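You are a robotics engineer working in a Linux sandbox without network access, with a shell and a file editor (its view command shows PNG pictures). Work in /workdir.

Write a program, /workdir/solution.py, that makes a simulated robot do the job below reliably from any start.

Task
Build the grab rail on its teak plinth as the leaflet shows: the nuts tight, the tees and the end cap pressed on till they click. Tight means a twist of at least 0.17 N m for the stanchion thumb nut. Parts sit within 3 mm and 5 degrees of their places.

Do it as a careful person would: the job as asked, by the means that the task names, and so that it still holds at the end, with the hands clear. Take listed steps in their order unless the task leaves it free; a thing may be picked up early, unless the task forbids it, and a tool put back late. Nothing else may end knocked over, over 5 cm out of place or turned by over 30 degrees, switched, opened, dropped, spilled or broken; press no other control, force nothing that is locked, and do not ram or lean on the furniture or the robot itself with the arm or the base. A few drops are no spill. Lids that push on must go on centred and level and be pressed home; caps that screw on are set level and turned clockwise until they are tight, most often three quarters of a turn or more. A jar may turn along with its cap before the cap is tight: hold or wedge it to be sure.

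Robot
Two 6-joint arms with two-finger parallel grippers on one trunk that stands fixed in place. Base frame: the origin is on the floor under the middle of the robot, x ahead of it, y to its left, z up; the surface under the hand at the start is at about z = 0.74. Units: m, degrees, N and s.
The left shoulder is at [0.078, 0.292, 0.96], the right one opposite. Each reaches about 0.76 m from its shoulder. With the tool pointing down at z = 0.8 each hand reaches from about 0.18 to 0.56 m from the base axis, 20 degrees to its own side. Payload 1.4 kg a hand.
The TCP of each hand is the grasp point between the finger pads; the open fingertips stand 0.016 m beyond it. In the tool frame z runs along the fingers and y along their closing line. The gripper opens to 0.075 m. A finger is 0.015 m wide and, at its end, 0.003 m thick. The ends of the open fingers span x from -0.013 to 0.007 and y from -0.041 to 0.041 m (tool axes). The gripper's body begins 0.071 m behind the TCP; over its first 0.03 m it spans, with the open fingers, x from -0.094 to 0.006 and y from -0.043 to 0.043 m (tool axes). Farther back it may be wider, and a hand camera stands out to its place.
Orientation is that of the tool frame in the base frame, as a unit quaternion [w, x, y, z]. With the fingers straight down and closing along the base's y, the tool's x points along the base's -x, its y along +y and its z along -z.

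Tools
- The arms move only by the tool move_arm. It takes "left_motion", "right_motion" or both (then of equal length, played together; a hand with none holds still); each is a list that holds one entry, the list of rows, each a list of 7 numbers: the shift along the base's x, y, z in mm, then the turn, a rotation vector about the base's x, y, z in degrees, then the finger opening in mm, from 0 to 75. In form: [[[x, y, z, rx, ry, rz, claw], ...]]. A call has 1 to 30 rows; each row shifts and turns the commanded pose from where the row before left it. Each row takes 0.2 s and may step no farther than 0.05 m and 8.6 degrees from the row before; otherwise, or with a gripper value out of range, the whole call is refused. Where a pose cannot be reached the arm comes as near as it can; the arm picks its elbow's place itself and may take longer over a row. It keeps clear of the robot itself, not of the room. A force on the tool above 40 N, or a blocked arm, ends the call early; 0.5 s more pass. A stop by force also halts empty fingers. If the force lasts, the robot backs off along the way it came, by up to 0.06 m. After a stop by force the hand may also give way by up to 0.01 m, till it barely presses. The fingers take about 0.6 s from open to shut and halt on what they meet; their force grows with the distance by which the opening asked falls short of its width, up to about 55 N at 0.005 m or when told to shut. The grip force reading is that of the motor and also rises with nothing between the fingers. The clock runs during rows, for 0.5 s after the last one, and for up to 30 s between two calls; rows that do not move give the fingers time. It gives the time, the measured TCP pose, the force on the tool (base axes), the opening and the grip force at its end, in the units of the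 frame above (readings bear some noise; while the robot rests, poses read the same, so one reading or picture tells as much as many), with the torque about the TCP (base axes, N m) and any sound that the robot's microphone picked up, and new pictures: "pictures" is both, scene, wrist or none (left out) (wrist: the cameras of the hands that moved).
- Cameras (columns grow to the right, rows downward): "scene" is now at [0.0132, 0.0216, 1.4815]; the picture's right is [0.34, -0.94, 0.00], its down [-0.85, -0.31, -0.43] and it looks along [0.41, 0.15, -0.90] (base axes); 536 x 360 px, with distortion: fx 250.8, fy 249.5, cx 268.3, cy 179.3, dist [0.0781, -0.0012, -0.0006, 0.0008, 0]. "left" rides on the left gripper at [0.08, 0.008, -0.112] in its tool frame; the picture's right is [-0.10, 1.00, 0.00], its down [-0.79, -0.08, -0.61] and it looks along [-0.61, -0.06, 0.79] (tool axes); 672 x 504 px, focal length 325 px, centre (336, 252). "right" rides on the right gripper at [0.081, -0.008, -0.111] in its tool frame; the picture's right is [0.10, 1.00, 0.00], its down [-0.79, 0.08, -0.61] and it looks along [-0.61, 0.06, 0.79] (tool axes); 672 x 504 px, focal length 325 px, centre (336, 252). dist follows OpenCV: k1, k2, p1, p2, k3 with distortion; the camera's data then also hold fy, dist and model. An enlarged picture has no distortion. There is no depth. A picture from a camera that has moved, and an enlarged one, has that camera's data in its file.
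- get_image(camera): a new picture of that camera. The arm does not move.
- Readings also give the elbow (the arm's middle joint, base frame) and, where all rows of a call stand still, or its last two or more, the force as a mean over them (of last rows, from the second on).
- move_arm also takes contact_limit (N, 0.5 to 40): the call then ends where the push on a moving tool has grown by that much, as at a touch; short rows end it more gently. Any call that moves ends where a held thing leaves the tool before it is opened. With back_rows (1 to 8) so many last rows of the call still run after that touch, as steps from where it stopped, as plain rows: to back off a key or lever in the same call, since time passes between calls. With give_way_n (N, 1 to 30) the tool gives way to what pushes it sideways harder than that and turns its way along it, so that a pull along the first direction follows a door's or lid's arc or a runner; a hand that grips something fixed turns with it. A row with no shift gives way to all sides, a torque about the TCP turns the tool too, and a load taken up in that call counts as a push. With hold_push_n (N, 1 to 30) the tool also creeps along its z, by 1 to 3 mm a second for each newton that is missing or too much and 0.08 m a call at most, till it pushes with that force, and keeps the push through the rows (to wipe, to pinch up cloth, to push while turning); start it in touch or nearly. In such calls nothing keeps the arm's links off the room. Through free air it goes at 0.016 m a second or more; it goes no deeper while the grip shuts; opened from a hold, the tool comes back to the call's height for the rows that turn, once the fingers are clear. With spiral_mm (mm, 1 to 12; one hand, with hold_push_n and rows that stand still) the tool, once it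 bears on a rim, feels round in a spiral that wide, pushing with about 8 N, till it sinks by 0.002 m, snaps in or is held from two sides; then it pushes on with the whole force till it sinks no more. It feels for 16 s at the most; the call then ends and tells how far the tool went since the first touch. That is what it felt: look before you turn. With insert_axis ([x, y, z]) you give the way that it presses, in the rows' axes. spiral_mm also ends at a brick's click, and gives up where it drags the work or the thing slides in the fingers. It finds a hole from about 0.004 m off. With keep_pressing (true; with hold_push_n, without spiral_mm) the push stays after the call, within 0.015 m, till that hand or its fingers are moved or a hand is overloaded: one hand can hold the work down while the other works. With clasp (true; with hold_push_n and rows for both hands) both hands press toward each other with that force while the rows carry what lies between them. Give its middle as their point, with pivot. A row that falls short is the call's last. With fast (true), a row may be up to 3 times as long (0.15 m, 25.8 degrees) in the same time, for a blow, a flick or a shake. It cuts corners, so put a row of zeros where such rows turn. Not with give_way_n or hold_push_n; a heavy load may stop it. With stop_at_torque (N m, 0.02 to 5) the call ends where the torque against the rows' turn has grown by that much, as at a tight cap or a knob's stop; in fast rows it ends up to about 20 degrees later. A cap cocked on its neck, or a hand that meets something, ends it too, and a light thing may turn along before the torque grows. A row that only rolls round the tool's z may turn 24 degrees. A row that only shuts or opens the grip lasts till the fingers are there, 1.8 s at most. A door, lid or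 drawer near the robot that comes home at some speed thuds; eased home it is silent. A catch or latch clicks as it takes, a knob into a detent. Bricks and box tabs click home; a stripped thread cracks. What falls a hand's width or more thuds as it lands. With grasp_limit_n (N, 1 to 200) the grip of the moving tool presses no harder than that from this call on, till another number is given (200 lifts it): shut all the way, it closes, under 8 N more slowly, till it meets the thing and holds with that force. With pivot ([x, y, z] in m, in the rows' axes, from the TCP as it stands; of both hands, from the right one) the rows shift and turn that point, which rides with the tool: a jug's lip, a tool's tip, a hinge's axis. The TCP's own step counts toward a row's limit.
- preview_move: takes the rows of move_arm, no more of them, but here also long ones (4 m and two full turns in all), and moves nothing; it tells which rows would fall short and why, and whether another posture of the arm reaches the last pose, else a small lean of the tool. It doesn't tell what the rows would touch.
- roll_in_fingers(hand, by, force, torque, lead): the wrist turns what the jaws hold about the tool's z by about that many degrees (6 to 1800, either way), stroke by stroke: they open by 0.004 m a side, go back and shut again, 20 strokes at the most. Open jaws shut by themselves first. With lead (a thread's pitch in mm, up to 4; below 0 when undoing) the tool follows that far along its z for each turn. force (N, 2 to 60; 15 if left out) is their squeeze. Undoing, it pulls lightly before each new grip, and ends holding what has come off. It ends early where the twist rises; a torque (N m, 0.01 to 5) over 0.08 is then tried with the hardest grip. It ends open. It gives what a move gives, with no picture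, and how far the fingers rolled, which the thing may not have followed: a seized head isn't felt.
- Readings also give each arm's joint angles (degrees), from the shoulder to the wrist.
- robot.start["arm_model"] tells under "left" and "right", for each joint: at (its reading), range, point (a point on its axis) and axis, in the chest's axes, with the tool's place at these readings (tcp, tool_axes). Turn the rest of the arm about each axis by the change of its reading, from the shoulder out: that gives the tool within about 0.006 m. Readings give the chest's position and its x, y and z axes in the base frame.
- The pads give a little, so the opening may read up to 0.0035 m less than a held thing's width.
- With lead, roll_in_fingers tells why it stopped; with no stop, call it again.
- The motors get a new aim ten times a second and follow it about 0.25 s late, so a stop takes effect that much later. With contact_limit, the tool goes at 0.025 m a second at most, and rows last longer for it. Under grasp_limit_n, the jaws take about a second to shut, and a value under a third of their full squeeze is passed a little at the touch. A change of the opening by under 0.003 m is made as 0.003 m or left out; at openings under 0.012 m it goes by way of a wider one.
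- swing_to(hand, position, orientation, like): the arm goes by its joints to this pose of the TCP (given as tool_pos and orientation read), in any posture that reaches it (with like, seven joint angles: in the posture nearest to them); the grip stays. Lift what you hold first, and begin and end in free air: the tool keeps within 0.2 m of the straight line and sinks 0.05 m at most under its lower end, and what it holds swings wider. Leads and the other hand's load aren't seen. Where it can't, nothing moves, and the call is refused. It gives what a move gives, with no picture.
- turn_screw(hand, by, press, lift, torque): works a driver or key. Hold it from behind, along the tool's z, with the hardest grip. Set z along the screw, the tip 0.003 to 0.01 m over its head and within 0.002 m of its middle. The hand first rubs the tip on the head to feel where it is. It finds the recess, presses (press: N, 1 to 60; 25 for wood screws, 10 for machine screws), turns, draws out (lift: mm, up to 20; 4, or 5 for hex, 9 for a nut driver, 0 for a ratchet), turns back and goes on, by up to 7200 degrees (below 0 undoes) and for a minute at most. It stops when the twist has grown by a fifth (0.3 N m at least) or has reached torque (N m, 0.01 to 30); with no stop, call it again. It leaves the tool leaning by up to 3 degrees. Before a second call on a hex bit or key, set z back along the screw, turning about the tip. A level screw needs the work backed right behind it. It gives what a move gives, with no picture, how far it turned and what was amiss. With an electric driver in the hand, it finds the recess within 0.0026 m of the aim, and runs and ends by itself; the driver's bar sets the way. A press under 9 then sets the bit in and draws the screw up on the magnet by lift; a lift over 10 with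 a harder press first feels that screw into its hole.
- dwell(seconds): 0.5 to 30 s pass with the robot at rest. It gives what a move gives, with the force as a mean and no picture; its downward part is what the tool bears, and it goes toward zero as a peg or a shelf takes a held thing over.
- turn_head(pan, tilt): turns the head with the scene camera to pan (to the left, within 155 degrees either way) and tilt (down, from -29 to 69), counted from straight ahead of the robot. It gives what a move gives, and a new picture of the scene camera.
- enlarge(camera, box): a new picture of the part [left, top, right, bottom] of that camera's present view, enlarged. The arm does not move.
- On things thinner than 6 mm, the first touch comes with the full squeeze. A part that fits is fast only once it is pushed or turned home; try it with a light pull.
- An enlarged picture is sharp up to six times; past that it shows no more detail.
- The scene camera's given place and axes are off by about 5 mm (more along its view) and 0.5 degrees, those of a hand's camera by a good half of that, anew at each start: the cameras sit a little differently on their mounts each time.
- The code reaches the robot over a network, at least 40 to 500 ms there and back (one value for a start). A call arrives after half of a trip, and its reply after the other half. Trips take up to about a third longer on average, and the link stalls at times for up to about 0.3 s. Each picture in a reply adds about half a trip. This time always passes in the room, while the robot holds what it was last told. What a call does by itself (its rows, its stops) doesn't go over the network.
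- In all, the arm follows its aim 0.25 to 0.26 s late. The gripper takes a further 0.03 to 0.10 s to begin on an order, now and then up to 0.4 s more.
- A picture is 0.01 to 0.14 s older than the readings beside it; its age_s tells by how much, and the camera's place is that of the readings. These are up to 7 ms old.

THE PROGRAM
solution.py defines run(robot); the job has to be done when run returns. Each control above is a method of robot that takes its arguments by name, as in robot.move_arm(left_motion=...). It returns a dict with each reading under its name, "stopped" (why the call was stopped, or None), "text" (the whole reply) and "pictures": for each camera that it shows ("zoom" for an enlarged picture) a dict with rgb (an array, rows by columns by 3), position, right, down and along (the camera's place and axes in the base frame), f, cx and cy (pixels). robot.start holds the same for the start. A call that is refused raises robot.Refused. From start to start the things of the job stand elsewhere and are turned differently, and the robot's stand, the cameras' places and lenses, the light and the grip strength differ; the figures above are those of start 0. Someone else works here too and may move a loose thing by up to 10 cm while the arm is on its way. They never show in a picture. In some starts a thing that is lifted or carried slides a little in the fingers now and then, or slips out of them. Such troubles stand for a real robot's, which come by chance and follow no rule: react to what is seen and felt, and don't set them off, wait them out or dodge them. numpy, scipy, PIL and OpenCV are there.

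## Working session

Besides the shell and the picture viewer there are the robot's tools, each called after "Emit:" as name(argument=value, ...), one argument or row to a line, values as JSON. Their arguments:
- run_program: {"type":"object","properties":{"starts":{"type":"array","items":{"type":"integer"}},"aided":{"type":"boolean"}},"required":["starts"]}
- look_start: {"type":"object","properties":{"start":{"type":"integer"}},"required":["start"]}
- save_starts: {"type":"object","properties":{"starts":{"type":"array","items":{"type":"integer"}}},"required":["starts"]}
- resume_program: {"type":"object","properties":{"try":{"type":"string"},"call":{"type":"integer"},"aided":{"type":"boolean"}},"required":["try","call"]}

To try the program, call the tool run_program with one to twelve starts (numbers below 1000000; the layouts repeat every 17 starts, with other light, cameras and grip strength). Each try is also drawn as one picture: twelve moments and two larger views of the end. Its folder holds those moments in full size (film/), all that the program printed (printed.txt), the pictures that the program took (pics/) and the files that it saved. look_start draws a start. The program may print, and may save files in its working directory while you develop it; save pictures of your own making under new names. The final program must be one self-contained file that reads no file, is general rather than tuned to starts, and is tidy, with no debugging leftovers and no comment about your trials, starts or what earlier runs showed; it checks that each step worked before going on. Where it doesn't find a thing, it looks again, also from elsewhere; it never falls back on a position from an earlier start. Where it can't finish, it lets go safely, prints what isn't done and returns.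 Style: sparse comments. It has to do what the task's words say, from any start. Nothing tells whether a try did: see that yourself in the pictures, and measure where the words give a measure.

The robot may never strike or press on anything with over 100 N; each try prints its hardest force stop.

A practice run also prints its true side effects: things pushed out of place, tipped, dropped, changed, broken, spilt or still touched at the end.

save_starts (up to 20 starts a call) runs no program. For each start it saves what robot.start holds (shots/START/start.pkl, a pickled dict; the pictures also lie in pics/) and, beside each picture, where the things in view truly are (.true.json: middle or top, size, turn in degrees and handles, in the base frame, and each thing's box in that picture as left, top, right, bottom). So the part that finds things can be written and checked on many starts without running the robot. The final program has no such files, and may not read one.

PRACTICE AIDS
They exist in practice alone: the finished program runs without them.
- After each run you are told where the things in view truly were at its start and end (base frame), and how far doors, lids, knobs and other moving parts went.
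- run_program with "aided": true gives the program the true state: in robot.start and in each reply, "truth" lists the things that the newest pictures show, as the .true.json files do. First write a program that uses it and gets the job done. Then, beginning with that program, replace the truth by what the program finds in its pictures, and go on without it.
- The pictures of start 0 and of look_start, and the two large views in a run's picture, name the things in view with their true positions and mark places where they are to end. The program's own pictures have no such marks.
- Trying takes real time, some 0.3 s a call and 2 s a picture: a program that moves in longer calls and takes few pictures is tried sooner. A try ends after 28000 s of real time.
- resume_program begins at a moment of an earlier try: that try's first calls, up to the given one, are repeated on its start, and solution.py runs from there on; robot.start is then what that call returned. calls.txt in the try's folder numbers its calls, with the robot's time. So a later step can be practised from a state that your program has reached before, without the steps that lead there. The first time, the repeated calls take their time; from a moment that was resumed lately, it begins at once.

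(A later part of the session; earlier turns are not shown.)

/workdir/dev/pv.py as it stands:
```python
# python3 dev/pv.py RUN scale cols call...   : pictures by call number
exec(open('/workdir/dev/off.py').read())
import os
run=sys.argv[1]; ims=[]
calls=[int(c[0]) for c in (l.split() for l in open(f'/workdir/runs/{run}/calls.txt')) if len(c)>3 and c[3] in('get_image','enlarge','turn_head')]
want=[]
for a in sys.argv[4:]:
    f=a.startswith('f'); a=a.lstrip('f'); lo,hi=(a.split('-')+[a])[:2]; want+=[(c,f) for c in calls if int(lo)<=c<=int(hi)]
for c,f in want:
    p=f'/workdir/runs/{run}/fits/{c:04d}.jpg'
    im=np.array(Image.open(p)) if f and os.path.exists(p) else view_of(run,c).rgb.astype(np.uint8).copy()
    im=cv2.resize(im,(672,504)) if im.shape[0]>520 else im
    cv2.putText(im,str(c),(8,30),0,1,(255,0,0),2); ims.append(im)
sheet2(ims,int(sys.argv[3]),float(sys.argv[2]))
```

```bash
cd /workdir && awk -F'[][ ]' '$2>=748 && $2<=765' runs/076_start209/all.txt | cut -c1-170; awk '$1>=749 && $1<=765' runs/076_start209/moves.txt | cut -c1-150; echo; awk -F'[][ ]' '$2>=664 && $2<=681' runs/076_start214/all.txt | cut -c1-170;  awk '$1>=665 && $1<=681' runs/076_start214/moves.txt | cut -c1-150; python3 dev/pv.py 076_start209 0.7 3 750 753 756 759 762 765
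```

```text
[748 1554s]    fit plinth share 0.64 n 227 [ 0.1 -0.2  0.7] [-0.1  0.1  0. ]
[748 1554s]    fit grip share 0.90 n 101 [ 0. -0. -0.] [0.  0.1 0.1]
[748 1554s]    TRUTH right grip rel [ 1.   0.2 -0.7] plinth [12.5 -1.   3.1] yaw 92
[748 1554s] line_up 1 [-0.1  1.  39.4 -0.3  1.  39.9] [-0.2 -0.3 -0.1]
[750 1558s]    fit plinth share 0.69 n 247 [0.1 0.1 1.4] [-0.1 -0.1 -0.1]
[750 1558s]    fit grip share 0.89 n 78 [-0.5 -0.1 -0.3] [ 0.  -1.   0.1]
[750 1558s]    TRUTH right grip rel [ 1.3  0.7 -0.5] plinth [12.3 -0.8  3.6] yaw 92
[751 1560s]    run 3 [ 0.8 -0.3  2. ] [ 10. -16.  15.  17.  11.  22.]
[753 1561s]    fit plinth share 0.60 n 235 [ 1.  -0.5  1.1] [-0.1 -0.2 -0. ]
[753 1561s]    fit plinth share 0.60 n 235 [ 1.1 -1.5  1.1] [-0.1 -0.2 -0. ]
[753 1561s]    fit grip share 0.90 n 70 [ 0.1 -0.  -0.3] [-0.  0.  0.]
[753 1561s]    TRUTH right grip rel [ 1.  -0.1  0.4] plinth [12.9 -1.4  3.4] yaw 92
[753 1561s] grip (0, 0, 0) [ 1.1 -1.2  2.6  1.4 -1.2  2.8] [-1.4 -2.1 -0.7]
[754 1566s]    run 4 [-0.4 -0.2 -2. ] [ -4. -19. -87. -80. -11. -14.]
[756 1566s]    fit plinth share 0.69 n 282 [ 1.  -0.7  0. ] [-0.3  0.1 -0.2]
[756 1566s]    fit grip share 0.75 n 55 [ 1.7 -0.  -0.5] [-0.   0.9 -0.2]
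[756 1566s]    fit grip share 0.71 n 48 [ 4.6 -0.1 -0.3] [ 0.  -2.8  0.7]
[756 1566s]    fit grip share 0.64 n 43 [ 2.8 -0.3 -1.6] [0.  3.1 1.4]
[756 1566s]    fit grip share 0.56 n 47 [0.4 0.2 1.7] [ 0.  -3.9 -1.1]
[756 1566s]    fit grip share 0.65 n 44 [ 4.1  0.3 -3.4] [ 0.  -2.4  0.6]
[756 1566s]    fit grip share 0.56 n 35 [ 0.6  0.8 -0.9] [0.  2.1 1.6]
[756 1566s]    fit grip share 0.58 n 49 [ 0.1  0.4 -2.1] [-0.  -4.4 -1. ]
[756 1566s]    fit grip share 0.57 n 39 [ 1.9 -0.2 -0.9] [-0.  -2.  -1.6]
[756 1566s]    fit grip share 0.58 n 38 [ 0.6 -0.2 -0.7] [-0.   5.2 -1.8]
[756 1566s]    fit grip share 0.57 n 47 [ 1.5  0.5 -6.5] [-0.  -4.5 -0.9]
[756 1566s]    fit grip share 0.78 n 56 [ 1.9 -0.  -0.5] [-0.   1.2 -0.2]
[756 1566s]    fit grip share 0.71 n 47 [-1.1 -0.2 -0.5] [-0.   4.8  1. ]
[756 1566s]    fit grip share 0.79 n 62 [3.2 0.4 1.5] [-0.  -4.6 -0.9]
[756 1566s]    fit grip share 0.77 n 61 [ 3.   0.5 -3.4] [-0.   4.1 -0.9]
[756 1566s]    fit grip share 0.70 n 39 [-1.   0.1 -4.3] [0.  6.1 0.7]
[756 1566s]    fit grip share 0.75 n 59 [ 3.4  0.5 -2.8] [-0.  -4.8 -0.9]
[756 1566s]    fit grip share 0.56 n 33 [ 1.5 -0.2 -1.7] [-0.  -1.5 -1.6]
[756 1566s]    fit grip share 0.49 n 29 [ 0.7 -0.5  0.4] [-0.   2.7 -2. ]
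[756 1566s]    fit grip share 0.59 n 44 [ 0.6  0.1 -3.9] [-0.  -7.3 -1.2]
[756 1566s]    fit grip share 0.73 n 59 [-0.8  0.1 -0.2] [ 0.   5.  -1.1]
[756 1566s]    fit grip share 0.62 n 37 [-0.5 -0.1 -1.3] [0.  2.4 1.6]
[756 1566s]    fit grip share 0.74 n 61 [-0.6  0.1 -0.3] [-0.  -3.7 -1.1]
[756 1566s]    fit grip share 0.75 n 50 [ 0.2  0.5 -3.8] [-0.   4.1 -0.9]
[756 1566s]    fit grip share 0.43 n 23 [-0.1 -0.2 -0.5] [0.  0.4 0.4]
[756 1566s]    fit grip share 0.72 n 58 [-0.2  0.2 -4.8] [-0.  -3.8 -1.1]
[756 1566s]    fit grip share 0.57 n 36 [ 1.8 -0.3 -2. ] [-0.  -1.7 -1.5]
[756 1566s]    fit grip share 0.50 n 31 [ 0.2 -0.6  0.5] [-0.   3.1 -2. ]
[756 1566s]    fit grip share 0.48 n 31 [-0.  -0.4 -4.6] [-0.  -6.7 -1.5]
[756 1566s]    TRUTH right grip rel [ 1.2 -1.9  0.1] plinth [13.  -1.5  2.8] yaw 92
[756 1566s] grip (0, 0, 0) [-0.3 -4.1 -1.4  1.  -4.1 -3.8] [-3.9 -7.9 -0.9]
[757 1570s]    run 5 [-0.9 -1.5 -5.5] [  -7.    7. -114.  -85.  -25.    8.]
[759 1571s]    fit plinth share 0.60 n 245 [0.1 0.1 0.3] [-0.1 -0.1  0.1]
[759 1571s]    fit plinth share 0.62 n 255 [-2.   0.7  0. ] [-0.3  0.3  2.2]
[759 1571s]    fit grip share 0.85 n 57 [-1.3  0.   0.2] [-0.  -0.3 -0. ]
[759 1571s]    TRUTH right grip rel [ 0.9  0.1 -0. ] plinth [12.2 -1.   2.9] yaw 92
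[759 1571s] grip (0, 0, 0) [ 0.1 -2.  -6.3 -0.4 -2.1 -7.2] [-3.  -6.1 -1.1]
[760 1574s]    run 6 [-0.7 -2.5 -6.4] [   7.    9. -121.  -77.   -3.    1.]
[762 1575s]    fit plinth share 0.60 n 245 [ 0.5 -0.4 -0. ] [-0.1 -0.   0. ]
[762 1575s]    fit plinth share 0.62 n 255 [-2.5  0.4 -0.1] [-0.1  0.   2.5]
[762 1575s]    fit grip share 0.88 n 58 [-0.2  0.1  0.6] [ 0.   1.2 -0.2]
[762 1575s]    TRUTH right grip rel [ 1.5  0.1 -0.7] plinth [12.7 -1.4  2.6] yaw 92
[762 1575s] grip (0, 0, 0) [-0.4 -3.  -5.4  1.6 -3.  -9.3] [1.4 2.9 0.4]
[763 1579s]    run 7 [-1.2 -1.7 -5.3] [ 4. 53.  4. 32. 18. -7.]
[765 1580s]    fit plinth share 0.68 n 282 [-0.   0.2  0.2] [-0.  0. -0.]
[765 1580s]    fit grip share 0.84 n 51 [0.1 0.1 0.4] [ 0.   0.5 -0.1]
[765 1580s]    TRUTH right grip rel [ 1.1 -0.2 -1.7] plinth [12.2 -0.8  2.7] yaw 92
[765 1580s] grip (0, 0, 0) [-1.  -3.3 -6.9 -0.5 -3.3 -9.9] [-1.9 -2.5 -0.5]
[765 1580s] TROUBLE hold_grip Failed the grip does not go between the tees @ hold_grip>steady_grip 
749 r [58.8, 57.5, 0.0, 50.7, 49.8, 112.6, -38.1] [0.4176, 0.1186, 0.8679] [3.3, 8.0, 0.9] 0.0311 ROWS 10 
751 r [58.8, 59.3, 0.0, 48.7, 51.2, 113.3, -38.1] [0.4187, 0.1172, 0.8615] [2.1, 2.7, -0.3] 0.0311 ROWS 8 
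752 r [58.7, 59.4, 0.0, 48.6, 51.5, 113.2, -38.1] [0.4191, 0.116, 0.8612] [-1.4, -2.1, -0.7] 0.0311 ROWS 1 
754 r [58.9, 59.2, 0.0, 50.0, 49.9, 113.5, -37.9] [0.4183, 0.1168, 0.8571] [1.8, 1.8, -0.2] 0.0311 ROWS 8 
755 r [58.8, 59.4, 0.0, 50.0, 50.3, 113.6, -37.9] [0.4181, 0.1156, 0.8558] [-3.9, -7.9, -0.9] 0.0311 ROWS 1 
757 r [58.8, 59.1, 0.0, 51.2, 48.7, 113.1, -38.2] [0.4181, 0.1171, 0.8528] [1.9, 2.0, -0.6] 0.0311 ROWS 8 
758 r [58.8, 59.2, 0.0, 51.1, 49.0, 113.1, -38.2] [0.4179, 0.1161, 0.8514] [-3.0, -6.1, -1.1] 0.0311 ROWS 1 
760 r [58.7, 59.2, 0.0, 50.9, 49.4, 113.0, -37.9] [0.4179, 0.1154, 0.852] [-2.7, -5.2, -1.5] 0.0311 ROWS 8 
761 r [58.6, 59.2, 0.0, 51.0, 49.3, 112.9, -37.9] [0.4186, 0.1145, 0.8519] [1.4, 2.9, 0.4] 0.0311 ROWS 1 
763 r [58.5, 57.8, 0.0, 53.3, 47.5, 112.0, -38.3] [0.4176, 0.1153, 0.8532] [2.2, -0.6, -1.1] 0.0311 ROWS 8 
764 r [58.5, 57.7, 0.0, 53.9, 47.1, 112.1, -38.3] [0.4168, 0.1144, 0.8509] [-1.9, -2.5, -0.5] 0.0311 ROWS 1 

[664 1439s]    fit plinth share 0.72 n 268 [-0.2  0.1  1. ] [-0.1 -0.2  0.1]
[664 1439s]    fit grip share 0.86 n 90 [ 0.  -0.  -0.1] [ 0. -0.  0.]
[664 1439s]    TRUTH right grip rel [-0.5 -0.3  0.1] plinth [-10.5  11.2   3.3] yaw 95
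[664 1439s] line_up 1 [ 0.4 -0.4 37.1  0.9 -0.4 37.6] [-0.2 -0.   0.2]
[666 1442s]    fit plinth share 0.68 n 258 [-0.1  0.5  1.1] [-0.1 -0.4  0.2]
[666 1442s]    fit grip share 0.87 n 70 [-0.8 -0.1 -0.2] [ 0.  -1.3  0.4]
[666 1442s]    TRUTH right grip rel [-0.4  0.4  0.5] plinth [-10.9  11.5   3.2] yaw 95
[667 1445s]    run 3 [-0.8 -1.1 -1.8] [  4.  -3. -23.   7.  24.   8.]
[669 1446s]    fit plinth share 0.69 n 279 [ 1.  -0.2  1.6] [-0.1 -0.4  0. ]
[669 1446s]    fit grip share 0.87 n 61 [ 0.2  0.1 -0. ] [-0.   0.1 -0.2]
[669 1446s]    TRUTH right grip rel [-0.5 -0.1  0.9] plinth [-10.   11.    3.7] yaw 95
[669 1446s] grip (0, 0, 0) [ 0.1 -1.3 -1.5 -0.3 -1.3 -2.2] [2.8 5.5 0.1]
[670 1449s]    run 4 [-0.2 -0.5 -1.8] [  1. -17.  -6.  -1.   3.   4.]
[672 1450s]    fit plinth share 0.69 n 283 [0.4 0.4 1. ] [-0.1 -0.3  0.1]
[672 1450s]    fit grip share 0.81 n 55 [ 2.3 -0.1 -0.2] [ 0.  -0.1  0.2]
[672 1450s]    fit grip share 0.86 n 61 [ 4.8 -0.1  0. ] [-0.  -0.3  0.2]
[672 1450s]    fit grip share 0.71 n 46 [ 3.1 -0.4 -1.7] [-0.   1.7  2. ]
[672 1450s]    fit grip share 0.50 n 39 [-3.7  0.5  2.9] [ 0.  -5.4 -0.7]
[672 1450s]    fit grip share 0.74 n 50 [ 6.   0.  -4.6] [ 0.  -1.7  0.6]
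[672 1450s]    fit grip share 0.64 n 39 [ 1.6  0.5 -2.4] [0.  1.8 2. ]
[672 1450s]    fit grip share 0.54 n 42 [-0.9  0.6 -1.5] [ 0.  -4.8 -0.8]
[672 1450s]    fit grip share 0.59 n 35 [ 3.5  0.  -1.5] [ 0.  -2.1 -1. ]
[672 1450s]    fit grip share 0.52 n 28 [-0.5 -0.2  1.1] [-0.   0.6 -1.3]
[672 1450s]    fit grip share 0.46 n 41 [ 0.6  1.6 -2.3] [ 0.   1.1 -2.4]
[672 1450s]    fit grip share 0.81 n 55 [ 1.9 -0.1 -0.3] [ 0.  -0.7  0.3]
[672 1450s]    fit grip share 0.74 n 51 [ 0.1 -0.4 -1.3] [0.  5.2 1.1]
[672 1450s]    fit grip share 0.80 n 55 [3.2 0.3 1.6] [ 0.  -6.7 -0.4]
[672 1450s]    fit grip share 0.79 n 53 [ 3.5  0.4 -3.5] [ 0.   2.6 -0.5]
[672 1450s]    fit grip share 0.75 n 50 [-0.1 -0.1 -5.2] [-0.   6.5  0.8]
[672 1450s]    fit grip share 0.81 n 57 [ 2.   0.5 -2.5] [ 0.  -5.4 -0.7]
[672 1450s]    fit grip share 0.59 n 35 [ 0.3  0.2 -2.5] [ 0.   0.4 -1.1]
[672 1450s]    fit grip share 0.46 n 23 [ 0.1 -0.3  1. ] [-0.   0.4 -1.3]
[672 1450s]    fit grip share 0.77 n 54 [ 5.3  0.6 -7.1] [ 0.  -5.1 -0.8]
[672 1450s]    fit grip share 0.79 n 45 [-2.5  0.1  0.5] [-0.   1.4 -0.2]
[672 1450s]    fit grip share 0.68 n 42 [ 1.  -0.2 -1.7] [0.  3.9 1.4]
[672 1450s]    fit grip share 0.74 n 51 [-0.7  0.5  1.6] [ 0.  -4.8 -0.9]
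[672 1450s]    fit grip share 0.77 n 51 [-1.   0.5 -3.3] [ 0.   3.4 -0.7]
[672 1450s]    fit grip share 0.67 n 41 [-0.6  0.  -5.3] [0.  7.1 0.7]
[672 1450s]    fit grip share 0.75 n 51 [ 0.5  0.7 -2.6] [ 0.  -3.8 -1.1]
[672 1450s]    fit grip share 0.79 n 55 [-0.7  0.5 -8. ] [ 0.   3.9 -0.8]
[672 1450s]    fit grip share 0.44 n 22 [ 0.1 -0.3  1.2] [-0.   0.3 -1.2]
[672 1450s]    fit grip share 0.68 n 50 [ 1.7  0.8 -6.8] [ 0.  -2.8 -1.4]
[672 1450s]    TRUTH right grip rel [ 0.  -2.6  0.3] plinth [-10.6  11.4   3.3] yaw 95
[672 1450s] grip (0, 0, 0) [ 1.  -3.8 -1.3  1.5 -3.8 -1.5] [-1.8 -3.  -0.3]
[673 1454s]    run 5 [-1.  -1.4 -1.6] [ -7. -12. -12.  23. -18.   1.]
[675 1455s]    fit plinth share 0.71 n 282 [0.6 0.  1.1] [-0.1 -0.3  0.1]
[675 1455s]    fit grip share 0.75 n 54 [ 2.6  0.  -0.4] [-0.  -0.1  0. ]
[675 1455s]    TRUTH right grip rel [ 0.1 -5.1  1.4] plinth [-10.6  11.1   3.3] yaw 95
[675 1455s] grip (0, 0, 0) [ 0.3 -4.2 -0.9  0.4 -4.2 -1.7] [1.8 3.1 0.6]
[676 1458s]    run 6 [ 0.8 -1.6  0.7] [  8.   9.  -7.  13. -31.   2.]
[678 1458s]    fit plinth share 0.68 n 260 [ 1.2 -0.3  1.6] [ 0.  -0.3 -0. ]
[678 1458s]    fit grip share 0.74 n 56 [ 2.7  0.  -0.3] [ 0.  -0.3  0.1]
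[678 1458s]    TRUTH right grip rel [ 0.1 -8.1  1.1] plinth [-10.   10.8   3.6] yaw 95
[678 1458s] grip (0, 0, 0) [ 2.  -5.2  1.5  2.5 -5.2  1.4] [-1.8 -4.1 -1.8]
[679 1461s]    run 7 [ 1.4 -3.8  0.1] [ 19.  34. -76. -19. -51.   9.]
[681 1462s]    fit plinth share 0.67 n 244 [0.5 0.1 1.6] [ 0.4 -0.2  0. ]
[681 1462s]    fit grip share 0.68 n 52 [ 1.   0.1 -0. ] [ 0.   0.3 -0.1]
[681 1462s]    TRUTH right grip rel [-0.5 -8.3  0.3] plinth [-10.6  10.9   3.4] yaw 94
[681 1462s] grip (0, 0, 0) [ 3.  -5.2  1.7  4.1 -5.2 -0.5] [0.3 1.4 0.1]
[681 1462s] TROUBLE hold_grip Failed the grip does not go between the tees @ hold_grip>steady_grip 
665 r [59.1, 50.9, 0.0, 64.0, 44.6, 110.5, -35.0] [0.3956, 0.1007, 0.8584] [0.8, 0.8, 1.1] 0.0306 ROWS 9 
667 r [59.2, 52.7, 0.0, 62.5, 45.8, 111.0, -35.1] [0.3952, 0.0994, 0.8499] [-0.5, -1.5, 1.5] 0.0306 ROWS 8 
668 r [59.0, 52.6, 0.0, 62.5, 45.8, 110.9, -35.1] [0.3968, 0.0981, 0.8504] [2.8, 5.5, 0.1] 0.0306 ROWS 1 
670 r [59.1, 52.7, 0.0, 62.5, 45.5, 111.2, -35.0] [0.3968, 0.0997, 0.8506] [1.2, 0.9, 1.6] 0.0306 ROWS 8 
671 r [59.1, 52.7, 0.0, 62.5, 45.7, 111.2, -35.0] [0.3965, 0.0991, 0.8503] [-1.8, -3.0, -0.3] 0.0306 ROWS 1 
673 r [59.4, 53.3, 0.0, 61.4, 46.3, 111.5, -34.9] [0.3956, 0.1015, 0.8506] [-0.3, -0.9, 0.1] 0.0306 ROWS 8 
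674 r [59.3, 53.3, 0.0, 61.4, 46.4, 111.4, -35.0] [0.3966, 0.1009, 0.8507] [1.8, 3.1, 0.6] 0.0306 ROWS 1 
676 r [59.4, 53.8, 0.0, 60.0, 46.9, 111.7, -34.8] [0.3976, 0.1035, 0.8529] [-0.6, -1.3, 0.7] 0.0306 ROWS 8 
677 r [59.3, 53.8, 0.0, 60.0, 47.2, 111.7, -34.9] [0.3979, 0.1028, 0.8533] [-1.8, -4.1, -1.8] 0.0306 ROWS 1 
679 r [59.4, 54.5, 0.0, 58.9, 47.8, 112.1, -34.7] [0.3989, 0.1038, 0.8527] [1.4, 0.2, 1.7] 0.0306 ROWS 8 
680 r [59.3, 54.5, 0.0, 58.8, 47.8, 112.1, -34.8] [0.3994, 0.1034, 0.8532] [0.3, 1.4, 0.1] 0.0306 ROWS 1 
```

View /workdir/pics/m.png

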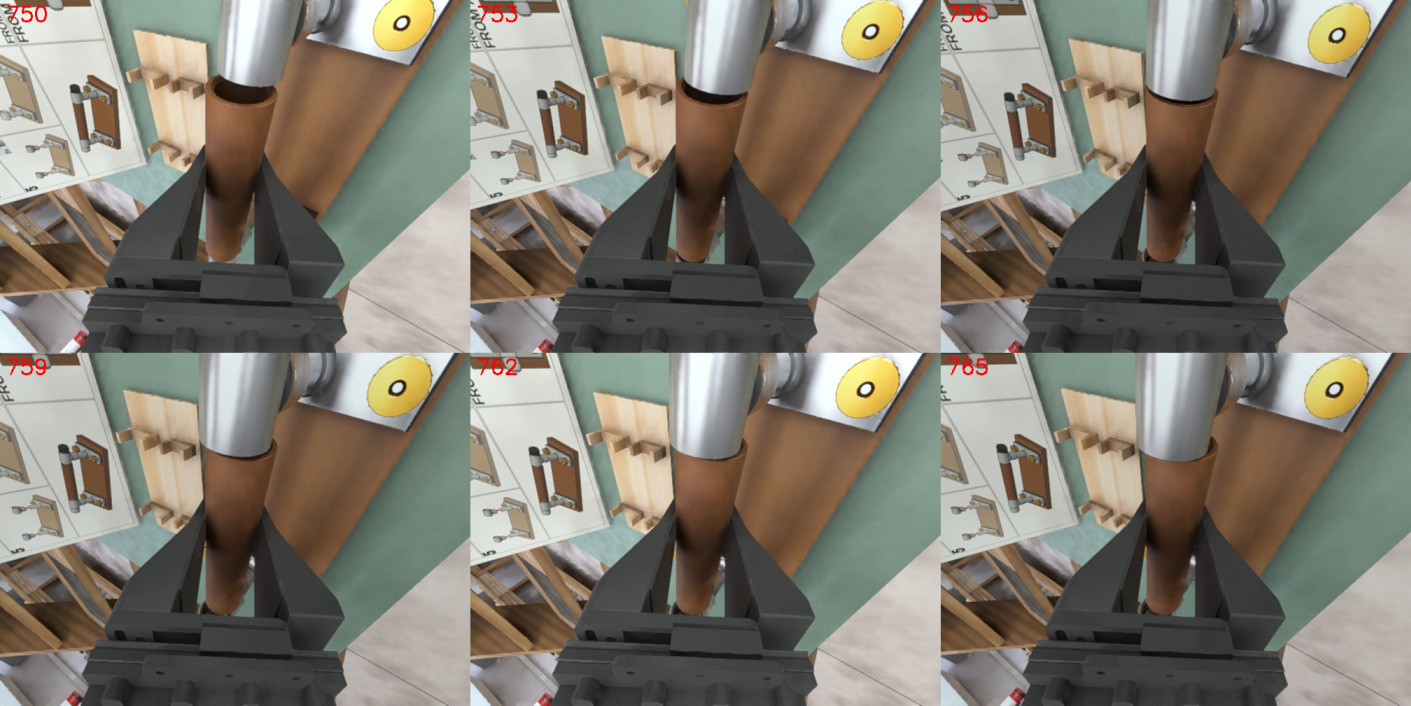

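```bash
cd /workdir && cmp solution.py bak/solution_075.py && echo same && wc -l solution.py && ls src && ls runs | tail -5
```

```text
same
2575 solution.py
a_math.py
b_shapes.py
c_vision.py
d_arm.py
e_world.py
f_sight.py
f_survey.py
g_hands.py
h_work.py
j_job.py
k_rail.py
m_run.py
076_start312
076_start313
076_start314
076_start315
076_start316
```

```bash
cd /workdir && wc -l src/* && cat src/k_rail.py
```

```text
    86 src/a_math.py
   128 src/b_shapes.py
   206 src/c_vision.py
   270 src/d_arm.py
   225 src/e_world.py
   274 src/f_sight.py
   239 src/f_survey.py
   330 src/g_hands.py
   278 src/h_work.py
   181 src/j_job.py
   345 src/k_rail.py
    44 src/m_run.py
  2606 total


# The tube's place is given by the y (mm) of its head's shoulder on the plinth.
TUBE_LENGTH, TUBE_HOME, CAP_HOME, CAP_DEPTH = 260, 120, -123, 17
TUBE_AT_TEE, TUBE_IN_GRIP, TUBE_BEARS_GRIP, TUBE_AT_LAST_TEE, TUBE_THROUGH = (y + TUBE_LENGTH for y in (120, 60, -45, -80, -100))
GRIP_ENDS = box((0,), (-76, 76), (0,))
GRIP_SEARCH = [(0, 0), (0, 3.5), (0, -3.5), (3.5, 2), (-3.5, 2), (3.5, -2), (-3.5, -2), (0, 7), (0, -7)]


def on_rail(y):
    return shift(0, y * MM, RAIL_HEIGHT * MM)


class Rail(Stanchions):
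    def tube_place(self):
        self.world.settle()
        return (inv(self.world.plinth.pose) @ self.world.one('tube').pose)[1, 3] / MM

    def in_line(self, arm, y):
        """The seat, in line with the tees and at that place, that is nearest to how a hand holds the tube or the grip."""
        R = (inv(self.world.plinth.pose) @ arm.tool() @ arm.load.grip)[:3, :3]
        return on_rail(y) @ pose(R=rot(np.cross(R[:, 1], EY) * np.sign(R[1, 1])) @ R)

    def tube_tool(self, y):
        """The pose of the left tool that holds the tube in the tees at that place."""
        return moved(self.tool_for(self.left, self.in_line(self.left, y)), self.left.drift)

    def face_tee(self, slant):
        """Turns the right hand's camera on the left tee, looking about so many degrees from above."""
        world, eye, views = self.world, self.right, []
        for swing, pitch, y, distance in itertools.product(range(0, 81, 20), range(-30, 41, 10), (130, 90), (0.19, 0.23, 0.27)):
            R = turn(EZ, swing) @ pointing(EY, pitch)
            sight = R[:3, :3] @ eye.mount[:3, :3] @ (0, -0.35, 0.94)
            cost = abs(math.degrees(math.atan2(sight[0], -sight[2])) - slant) / 10 + 3 * abs(sight[1]) + 15 * distance + (130 - y) / 50
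            views.append((cost, (world.plinth.pose @ on_rail(y))[:3, 3], pose(R=world.plinth.pose[:3, :3]) @ R, 0.37, distance))
        eye.claw, obstacles = 75, world.obstacles(eye)
        ahead = world.arm_shapes(self.left, self.left.solve(self.tube_tool(TUBE_AT_TEE + 10)), self.left.width)
        if not (self.take_view(eye, views, obstacles + ahead) or self.take_view(eye, views, obstacles)):
            raise Failed('no place from which to watch the tube')

    def watch_tube(self, arm):
        self.check_load(arm)
        view = self.look(self.right)
        if not self.sight.plinth(self.right, view, learn=False):
            raise Missing('the plinth is not where it was')
        close = self.look(self.right, (self.world.plinth.pose @ on_rail(140))[:3, 3], 58 * MM)
        close.pose = view.pose
        if not self.sight.watched(arm, close):
            raise Missing('the tube is not in the fingers as it should be')

    def start_tube(self):
        """Puts the tube's tip into the left tee, while the right hand watches."""
        arm, seat = self.bring('tube', turns(on_rail(TUBE_AT_TEE), EY, range(-40, 41, 10)), EY, 28, (35, 42), [self.left])
        arm.drift = np.zeros(6)
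        for _ in range(4):
            for slant in (55, 0, 55):
                self.face_tee(slant)
                self.watch_tube(arm)
            self.line_up(arm, seat, EY, 14, box((0,), (-TUBE_LENGTH, 40 - TUBE_LENGTH), (0,)), self.watch_tube)
            self.park(self.right)
            self.shove(TUBE_AT_TEE + 2)
            if self.shove(TUBE_AT_TEE - 13) > TUBE_AT_TEE - 7:
                self.wiggle(arm, self.tube_tool(TUBE_AT_TEE - 4), EY, 5 * MM)
            if self.shove(TUBE_AT_TEE - 18) < TUBE_AT_TEE - 9:
                return self.shove(TUBE_AT_TEE - 28)
            self.glide(arm, self.tube_tool(TUBE_AT_TEE + 22), 5)
        raise Failed('the tube does not go into the left tee')

    def shove(self, y):
        """Pushes the tube on toward that place; gives the place that it got to."""
        self.advance(self.left, self.tube_tool(y))
        note('shove', '%.0f %.1f' % (y, self.tube_place()), gap(self.tube_tool(y), self.left.tool()) / UNITS, self.left.force, self.right.force)
        return self.tube_place()

    def bring_grip(self, take=True):
        seats = [seat for end in turns(on_rail(0), EZ, (0, 180)) for seat in turns(end, EY, range(-40, 41, 10))]
        return self.bring('grip', seats, EZ, 55, (33, 50), [self.right], take)

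    def hold_grip(self):
        """Holds the leather grip between the tees."""
        arm, seat = self.bring_grip()
        self.measure(arm)
        self.line_up(arm, seat, EZ, 37, GRIP_ENDS, within=1.5 * MM)
        self.advance(arm, self.tool_for(arm, seat, (0, 0, 6)))
        self.measure(arm)
        self.steady_grip(0, 0)

    def grip_error(self, offset=(0, 0, 0)):
        """How far (mm) the ends of the grip in the right hand are from their places, shifted by an offset."""
        arm = self.right
        self.measure(arm)
        error = (apply(inv(self.world.plinth.pose) @ arm.load.pose, GRIP_ENDS) - apply(self.in_line(arm, 0), GRIP_ENDS)) / MM - offset
        note('grip', offset, error.ravel(), arm.force)
        return np.abs(error).max()

    def steady_grip(self, x, z):
        """Holds the grip so many mm off the line of the tees, with the joints eased so that they do not creep on."""
        arm, seat = self.right, self.in_line(self.right, 0)
        for attempt in range(5):
            self.run_up(arm, self.tool_for(arm, seat, (x, 0, z)), -EZ, True)
            self.play({arm: arm.q[None]})
            if self.grip_error((x, 0, z)) < 1 + attempt ** 2 / 5:
                return
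        raise Failed('the grip does not go between the tees')

    def enter_grip(self):
        """Pushes the tube's tip into the grip; where it meets the rim, the grip is held a little elsewhere."""
        for x, z in GRIP_SEARCH[1:] + GRIP_SEARCH[:1]:
            if self.feed(TUBE_IN_GRIP, tries=1):
                if self.grip_error() < 11:
                    return
                self.shove(TUBE_AT_TEE - 28)
            else:
                self.shove(self.tube_place() + 10)
            self.steady_grip(x, z)
        raise Failed('the tube does not go into the grip')

    def stroke_end(self, tool, width, start):
        """How far the tube can be pushed from a place by a tool that has that pose in the tube's frame."""
        arm, world, tube = self.left, self.world, self.world.all('tube')
        places = np.r_[np.arange(start, TUBE_HOME, -8), TUBE_HOME]
        q = arm.solve(np.array([world.plinth.pose @ on_rail(y) @ tool for y in places]))
        good = arm.room(q) > 3
        for rows, alone in ((places > TUBE_THROUGH - 10, False), (places <= TUBE_THROUGH - 10, True)):
            if (rows & good).any():
                good[rows & good] = world.clearance(arm, q[rows & good], width, world.obstacles(arm, tube, alone), most=8 * MM) > 2.5 * MM
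        return places[max(0, np.argmin(np.r_[good, False]) - 1)]

    def retake_tube(self):
        """Pinches the tube, which lies in the tees, where it can be pushed farthest; by its head if that gets it home."""
        arm, world, tube = self.left, self.world, self.world.one('tube')
        place, obstacles, options = self.tube_place(), world.obstacles(arm, [tube]), []
        for (y, width), side, pitch, roll in itertools.product(((9, 29), (12, 29), (-22, 22), (-45, 22), (-70, 22)), SIDES,
                                                               range(-45, 46, 15), range(-30, 31, 15)):
            tool = shift(y=y * MM) @ turn(EY, roll) @ turn(EZ, side * 90) @ pointing(EY, pitch) @ shift(MM, 0, (-3 if y < 10 else -8) * MM)
            options.append(Grasp(tool, width, abs(pitch) / 30 + abs(roll) / 20 + (9 - y) / 5 * (y < 9) + (y > 9)))
        best, farthest = None, place - 15 if place > TUBE_HOME + 15 else math.inf
        for grasp in sorted(options, key=lambda grasp: grasp.cost):
            T = world.plinth.pose @ on_rail(place) @ grasp.tool
            q = arm.solve(np.array([T, drawn_back(T, 45 * MM)]))
            if arm.room(q).min() > 4 and world.clearance(arm, q, grasp.opening, obstacles, most=8 * MM).min() > 3 * MM:
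                end = self.stroke_end(grasp.tool, grasp.width, place)
                if end < farthest - 10 or end == TUBE_HOME:
                    best, farthest = grasp, end
                if end == TUBE_HOME:
                    break
        if not best:
            raise Failed('no way to push the tube on')
        note('retake', best.tool[:3, 3] / MM, best.tool[:3, 2], best.tool[:3, 0], farthest)
        arm.claw = best.opening
        self.travel(arm, arm.solve(drawn_back(world.plinth.pose @ on_rail(place) @ best.tool, 45 * MM)))
        self.sight.plinth(arm, self.look(arm))
        if not self.sight.in_tees(self.look(arm, tube.pose[:3, 3], 50 * MM), tube):
            raise Missing('the tube is not where it was')
        T = tube.pose @ best.tool
        self.run_up(arm, drawn_back(T, 25 * MM), T[:3, 2])
        self.run_up(arm, drawn_back(T, 25 * MM), T[:3, 2], again=True)
        self.advance(arm, T)
        self.close_on(arm, tube, best)
        arm.lag, arm.drift, arm.busy = np.zeros(6), np.zeros(6), True
        self.balance_tube()
        if place > TUBE_AT_LAST_TEE:
            self.shove(self.shove(self.tube_place()))
        return farthest

    def leave_tube(self):
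        """Lets go of the tube. While most of it is outside, it tips in the left tee; once home, it is pushed to the last."""
        tube, place = self.left.load, self.tube_place()
        self.shove(place if place > TUBE_HOME + 4 else TUBE_HOME - 9)
        self.release(self.left)
        self.left.busy = False
        tube.seat = on_rail(100) @ turn(EX, -np.interp(place, (235, 275, 320), (0, 1.5, 4.5))) @ shift(y=(place - 100) * MM)
        self.withdraw(self.left)

    def balance_tube(self):
        """Has the left hand bear so much that the tube does not tip in the left tee."""
        arm, place = self.left, self.tube_place()
        moment = arm.load.kind.weight * (place - 212) - 45 * (self.right.load is None)
        arm.weight = moment / (place + inv(arm.load.grip)[1, 3] / MM - 100) if place > TUBE_AT_LAST_TEE - 10 else 0.0
        arm.weight_at = np.zeros(3)

    def give_way(self, y):
        """Moves the line of the push to where the tees have drawn the hand, for a tube that is held askew jams."""
        arm, aim, way = self.left, self.tube_tool(y), self.world.plinth.pose[:3, 1]
        J = arm.jacobian(arm.q, aim[:3, 3])
        error, bend = gap(aim, arm.tool()), J @ (J[:3].T @ way / STIFFNESS)
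        error -= bend * (error[:3] @ way) / (bend[:3] @ way)
        most = np.array([6, 0, 6, 2, 0, 2]) * UNITS
        arm.drift = np.clip(arm.drift + 0.7 * error, -most, most)

    def free_grip(self):
        if self.right.load:
            self.right.busy = False
            self.let_go(self.right, on_rail(0))
            self.park(self.right)

    def feed(self, goal, tries=7):
        """Pushes the tube on in short steps, waggling it where it snags; False if it does not get there."""
        snags, aim = [], self.tube_place()
        while (place := self.tube_place()) > goal + 3:
            hard = aim < place - 9
            aim = max(aim - 11, place - 18, goal - max(0, place - aim))
            self.balance_tube()
            reached = self.shove(aim)
            if reached < TUBE_IN_GRIP + 4 and abs(reached - TUBE_AT_LAST_TEE) > 9:
                self.give_way(aim)
            if hard and reached > place - 2:
                snags, aim = [snag for snag in snags if snag < place + 12] + [place], place - 4
                if len(snags) == tries:
                    return False
                self.shove(place + 2)
                if place < TUBE_BEARS_GRIP:
                    self.free_grip()
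                    self.balance_tube()
                if self.right.load and len(snags) % 2:
                    self.wiggle(self.right, self.tool_for(self.right, self.in_line(self.right, 0)), EY, 3 * MM)
                else:
                    tee = self.world.plinth.pose @ on_rail(100)
                    self.wiggle(self.left, self.tube_tool(place), tee[:3, 1], (2.5 + 0.6 * len(snags)) * DEG, tee[:3, 3], 2.5 + len(snags) / 2)
        return True

    def thread_tube(self):
        """Pushes the tube through the left tee, the grip and the right tee, till its head is home."""
        left, right = self.arms
        if self.world.one('tube').seat is None:
            self.bring_grip(take=False)
            self.start_tube()
            left.busy = True
            try:
                self.attempt(self.hold_grip, tries=3)
                self.enter_grip()
            except Exception:
                left.busy = False
                if self.holds(left):
                    self.regain_step(left)
                    self.glide(left, self.tube_tool(TUBE_AT_TEE + 5), 5)
                raise
            right.busy = True
        while True:
            if left.load:
                tool = inv(self.world.plinth.pose @ on_rail(self.tube_place())) @ self.tube_tool(self.tube_place())
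                end = self.stroke_end(tool, left.width, self.tube_place())
            else:
                end = self.retake_tube()
            through = self.feed(max(end, TUBE_THROUGH))
            if through and end <= TUBE_THROUGH:
                self.free_grip()
                through = self.feed(max(end, TUBE_HOME + 8))
            if not through:
                raise Failed('the tube does not go through')
            if end == TUBE_HOME:
                return self.seat_tube()
            self.leave_tube()

    def seat_tube(self):
        """Pushes on till the head stops at the left tee, and takes that for its place."""
        for y in (TUBE_HOME - 4, TUBE_HOME - 14):
            self.shove(y)
        error = self.tube_place() - TUBE_HOME
        if abs(error) > 8:
            raise Failed('the tube does not go home')
        self.left.load.grip = self.left.load.grip @ shift(y=-error * MM)
        self.shove(TUBE_HOME - 4)

    def back_tube(self):
        """Has the left hand hold the tube's head against the left tee."""
        if not self.left.load:
            self.park(self.right)
            self.retake_tube()
            self.seat_tube()

    def set_cap(self):
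        """Presses the cap on while the left hand backs the tube's head."""
        arm, seat = self.right, on_rail(CAP_HOME) @ turn(EX, 90)
        bring = functools.partial(self.bring, 'cap', turns(seat, EZ, range(0, 360, 10)), -EY, CAP_DEPTH + 20, (62, 62), [arm])
        if self.is_home('cap', seat):
            return
        cap = self.adopt('cap', seat, (0, 4, 8, 12), -EY)
        if not cap and not self.left.load:
            bring(take=False)
        self.back_tube()
        if cap:
            self.pinch_seated(cap, [arm], EY)
        else:
            seat = bring()[1]
            self.enter(arm, seat, -EY, CAP_DEPTH, 6, np.zeros((1, 3)))
        force = 48 if cap else 42
        self.press_home(arm, seat, -EY, force, [(self.left, (self.tube_tool(TUBE_HOME), -(force + 2) * self.world.plinth.pose[:3, 1]))])

    def inspect(self):
        """A close view of the rail from the head, placed by the plinth."""
        self.park(self.right)
        region = apply(self.world.plinth.pose, box((-80, 80), (-160, 160), (0, 130)))
        view = scene_views(self.robot, 5, [region])[1][0]
        if not self.sight.plinth(None, view, learn=False):
            raise Missing('the plinth is not where it was')
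        return view

    def centre_grip(self):
        """Slides the grip along the tube to the middle between the tees."""
        arm = self.right
        self.back_tube()
        for tries in range(6):
            offset = self.sight.grip_offset(self.inspect())
            if offset is None:
                raise Missing('the grip is not to be seen between the tees')
            if abs(offset) < 0.7 + 0.15 * tries:
                return
            self.pinch_seated(self.world.one('grip'), [arm], -np.sign(offset) * EY)
            way = -np.sign(offset) * self.world.plinth.pose[:3, 1]
            goal = shift(*(abs(offset) * MM * way)) @ arm.tool()
            try:
                for _ in range(4):
                    self.advance(arm, goal, 1)
                    note('nudge', gap(arm.tool(), goal)[:3] / MM, arm.force)
                    if gap(arm.tool(), goal)[:3] @ way < 0.4 * MM:
                        break
            finally:
                self.let_go(arm, on_rail(0))
        raise Failed('the grip does not stay in the middle')

    def finish(self):
        """Centres the grip, takes both hands away and looks at the result."""
        self.centre_grip()
        self.leave_tube()
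        self.park(self.left)
        view, tube = self.inspect(), self.world.one('tube')
        tube.seat = on_rail(TUBE_HOME)
        offset, cap = self.sight.grip_offset(view), self.sight.seated(view, self.world.one('cap'), box((0,), (0, 3, -3), (0,)) / MM)
        note('RESULT', offset, cap is not None and cap[:3, 3] / MM)
        if offset is None or abs(offset) > 1.6:
            raise Failed('the grip has slid off the middle')
        if cap is None or not -4.5 < cap[1, 3] / MM - CAP_HOME < 2:
            raise Failed('the tube and its cap are not home')

    def recover(self):
        left = self.left
        if left.busy and not self.holds(left):
            self.world.one('tube').seat = on_rail(self.tube_place()) if self.tube_place() < TUBE_IN_GRIP + 8 else None
            left.busy = False
        if left.busy and self.tube_place() < TUBE_IN_GRIP + 8:
            if not left.in_step:
                self.regain_step(left)
            self.leave_tube()
        super().recover()
```

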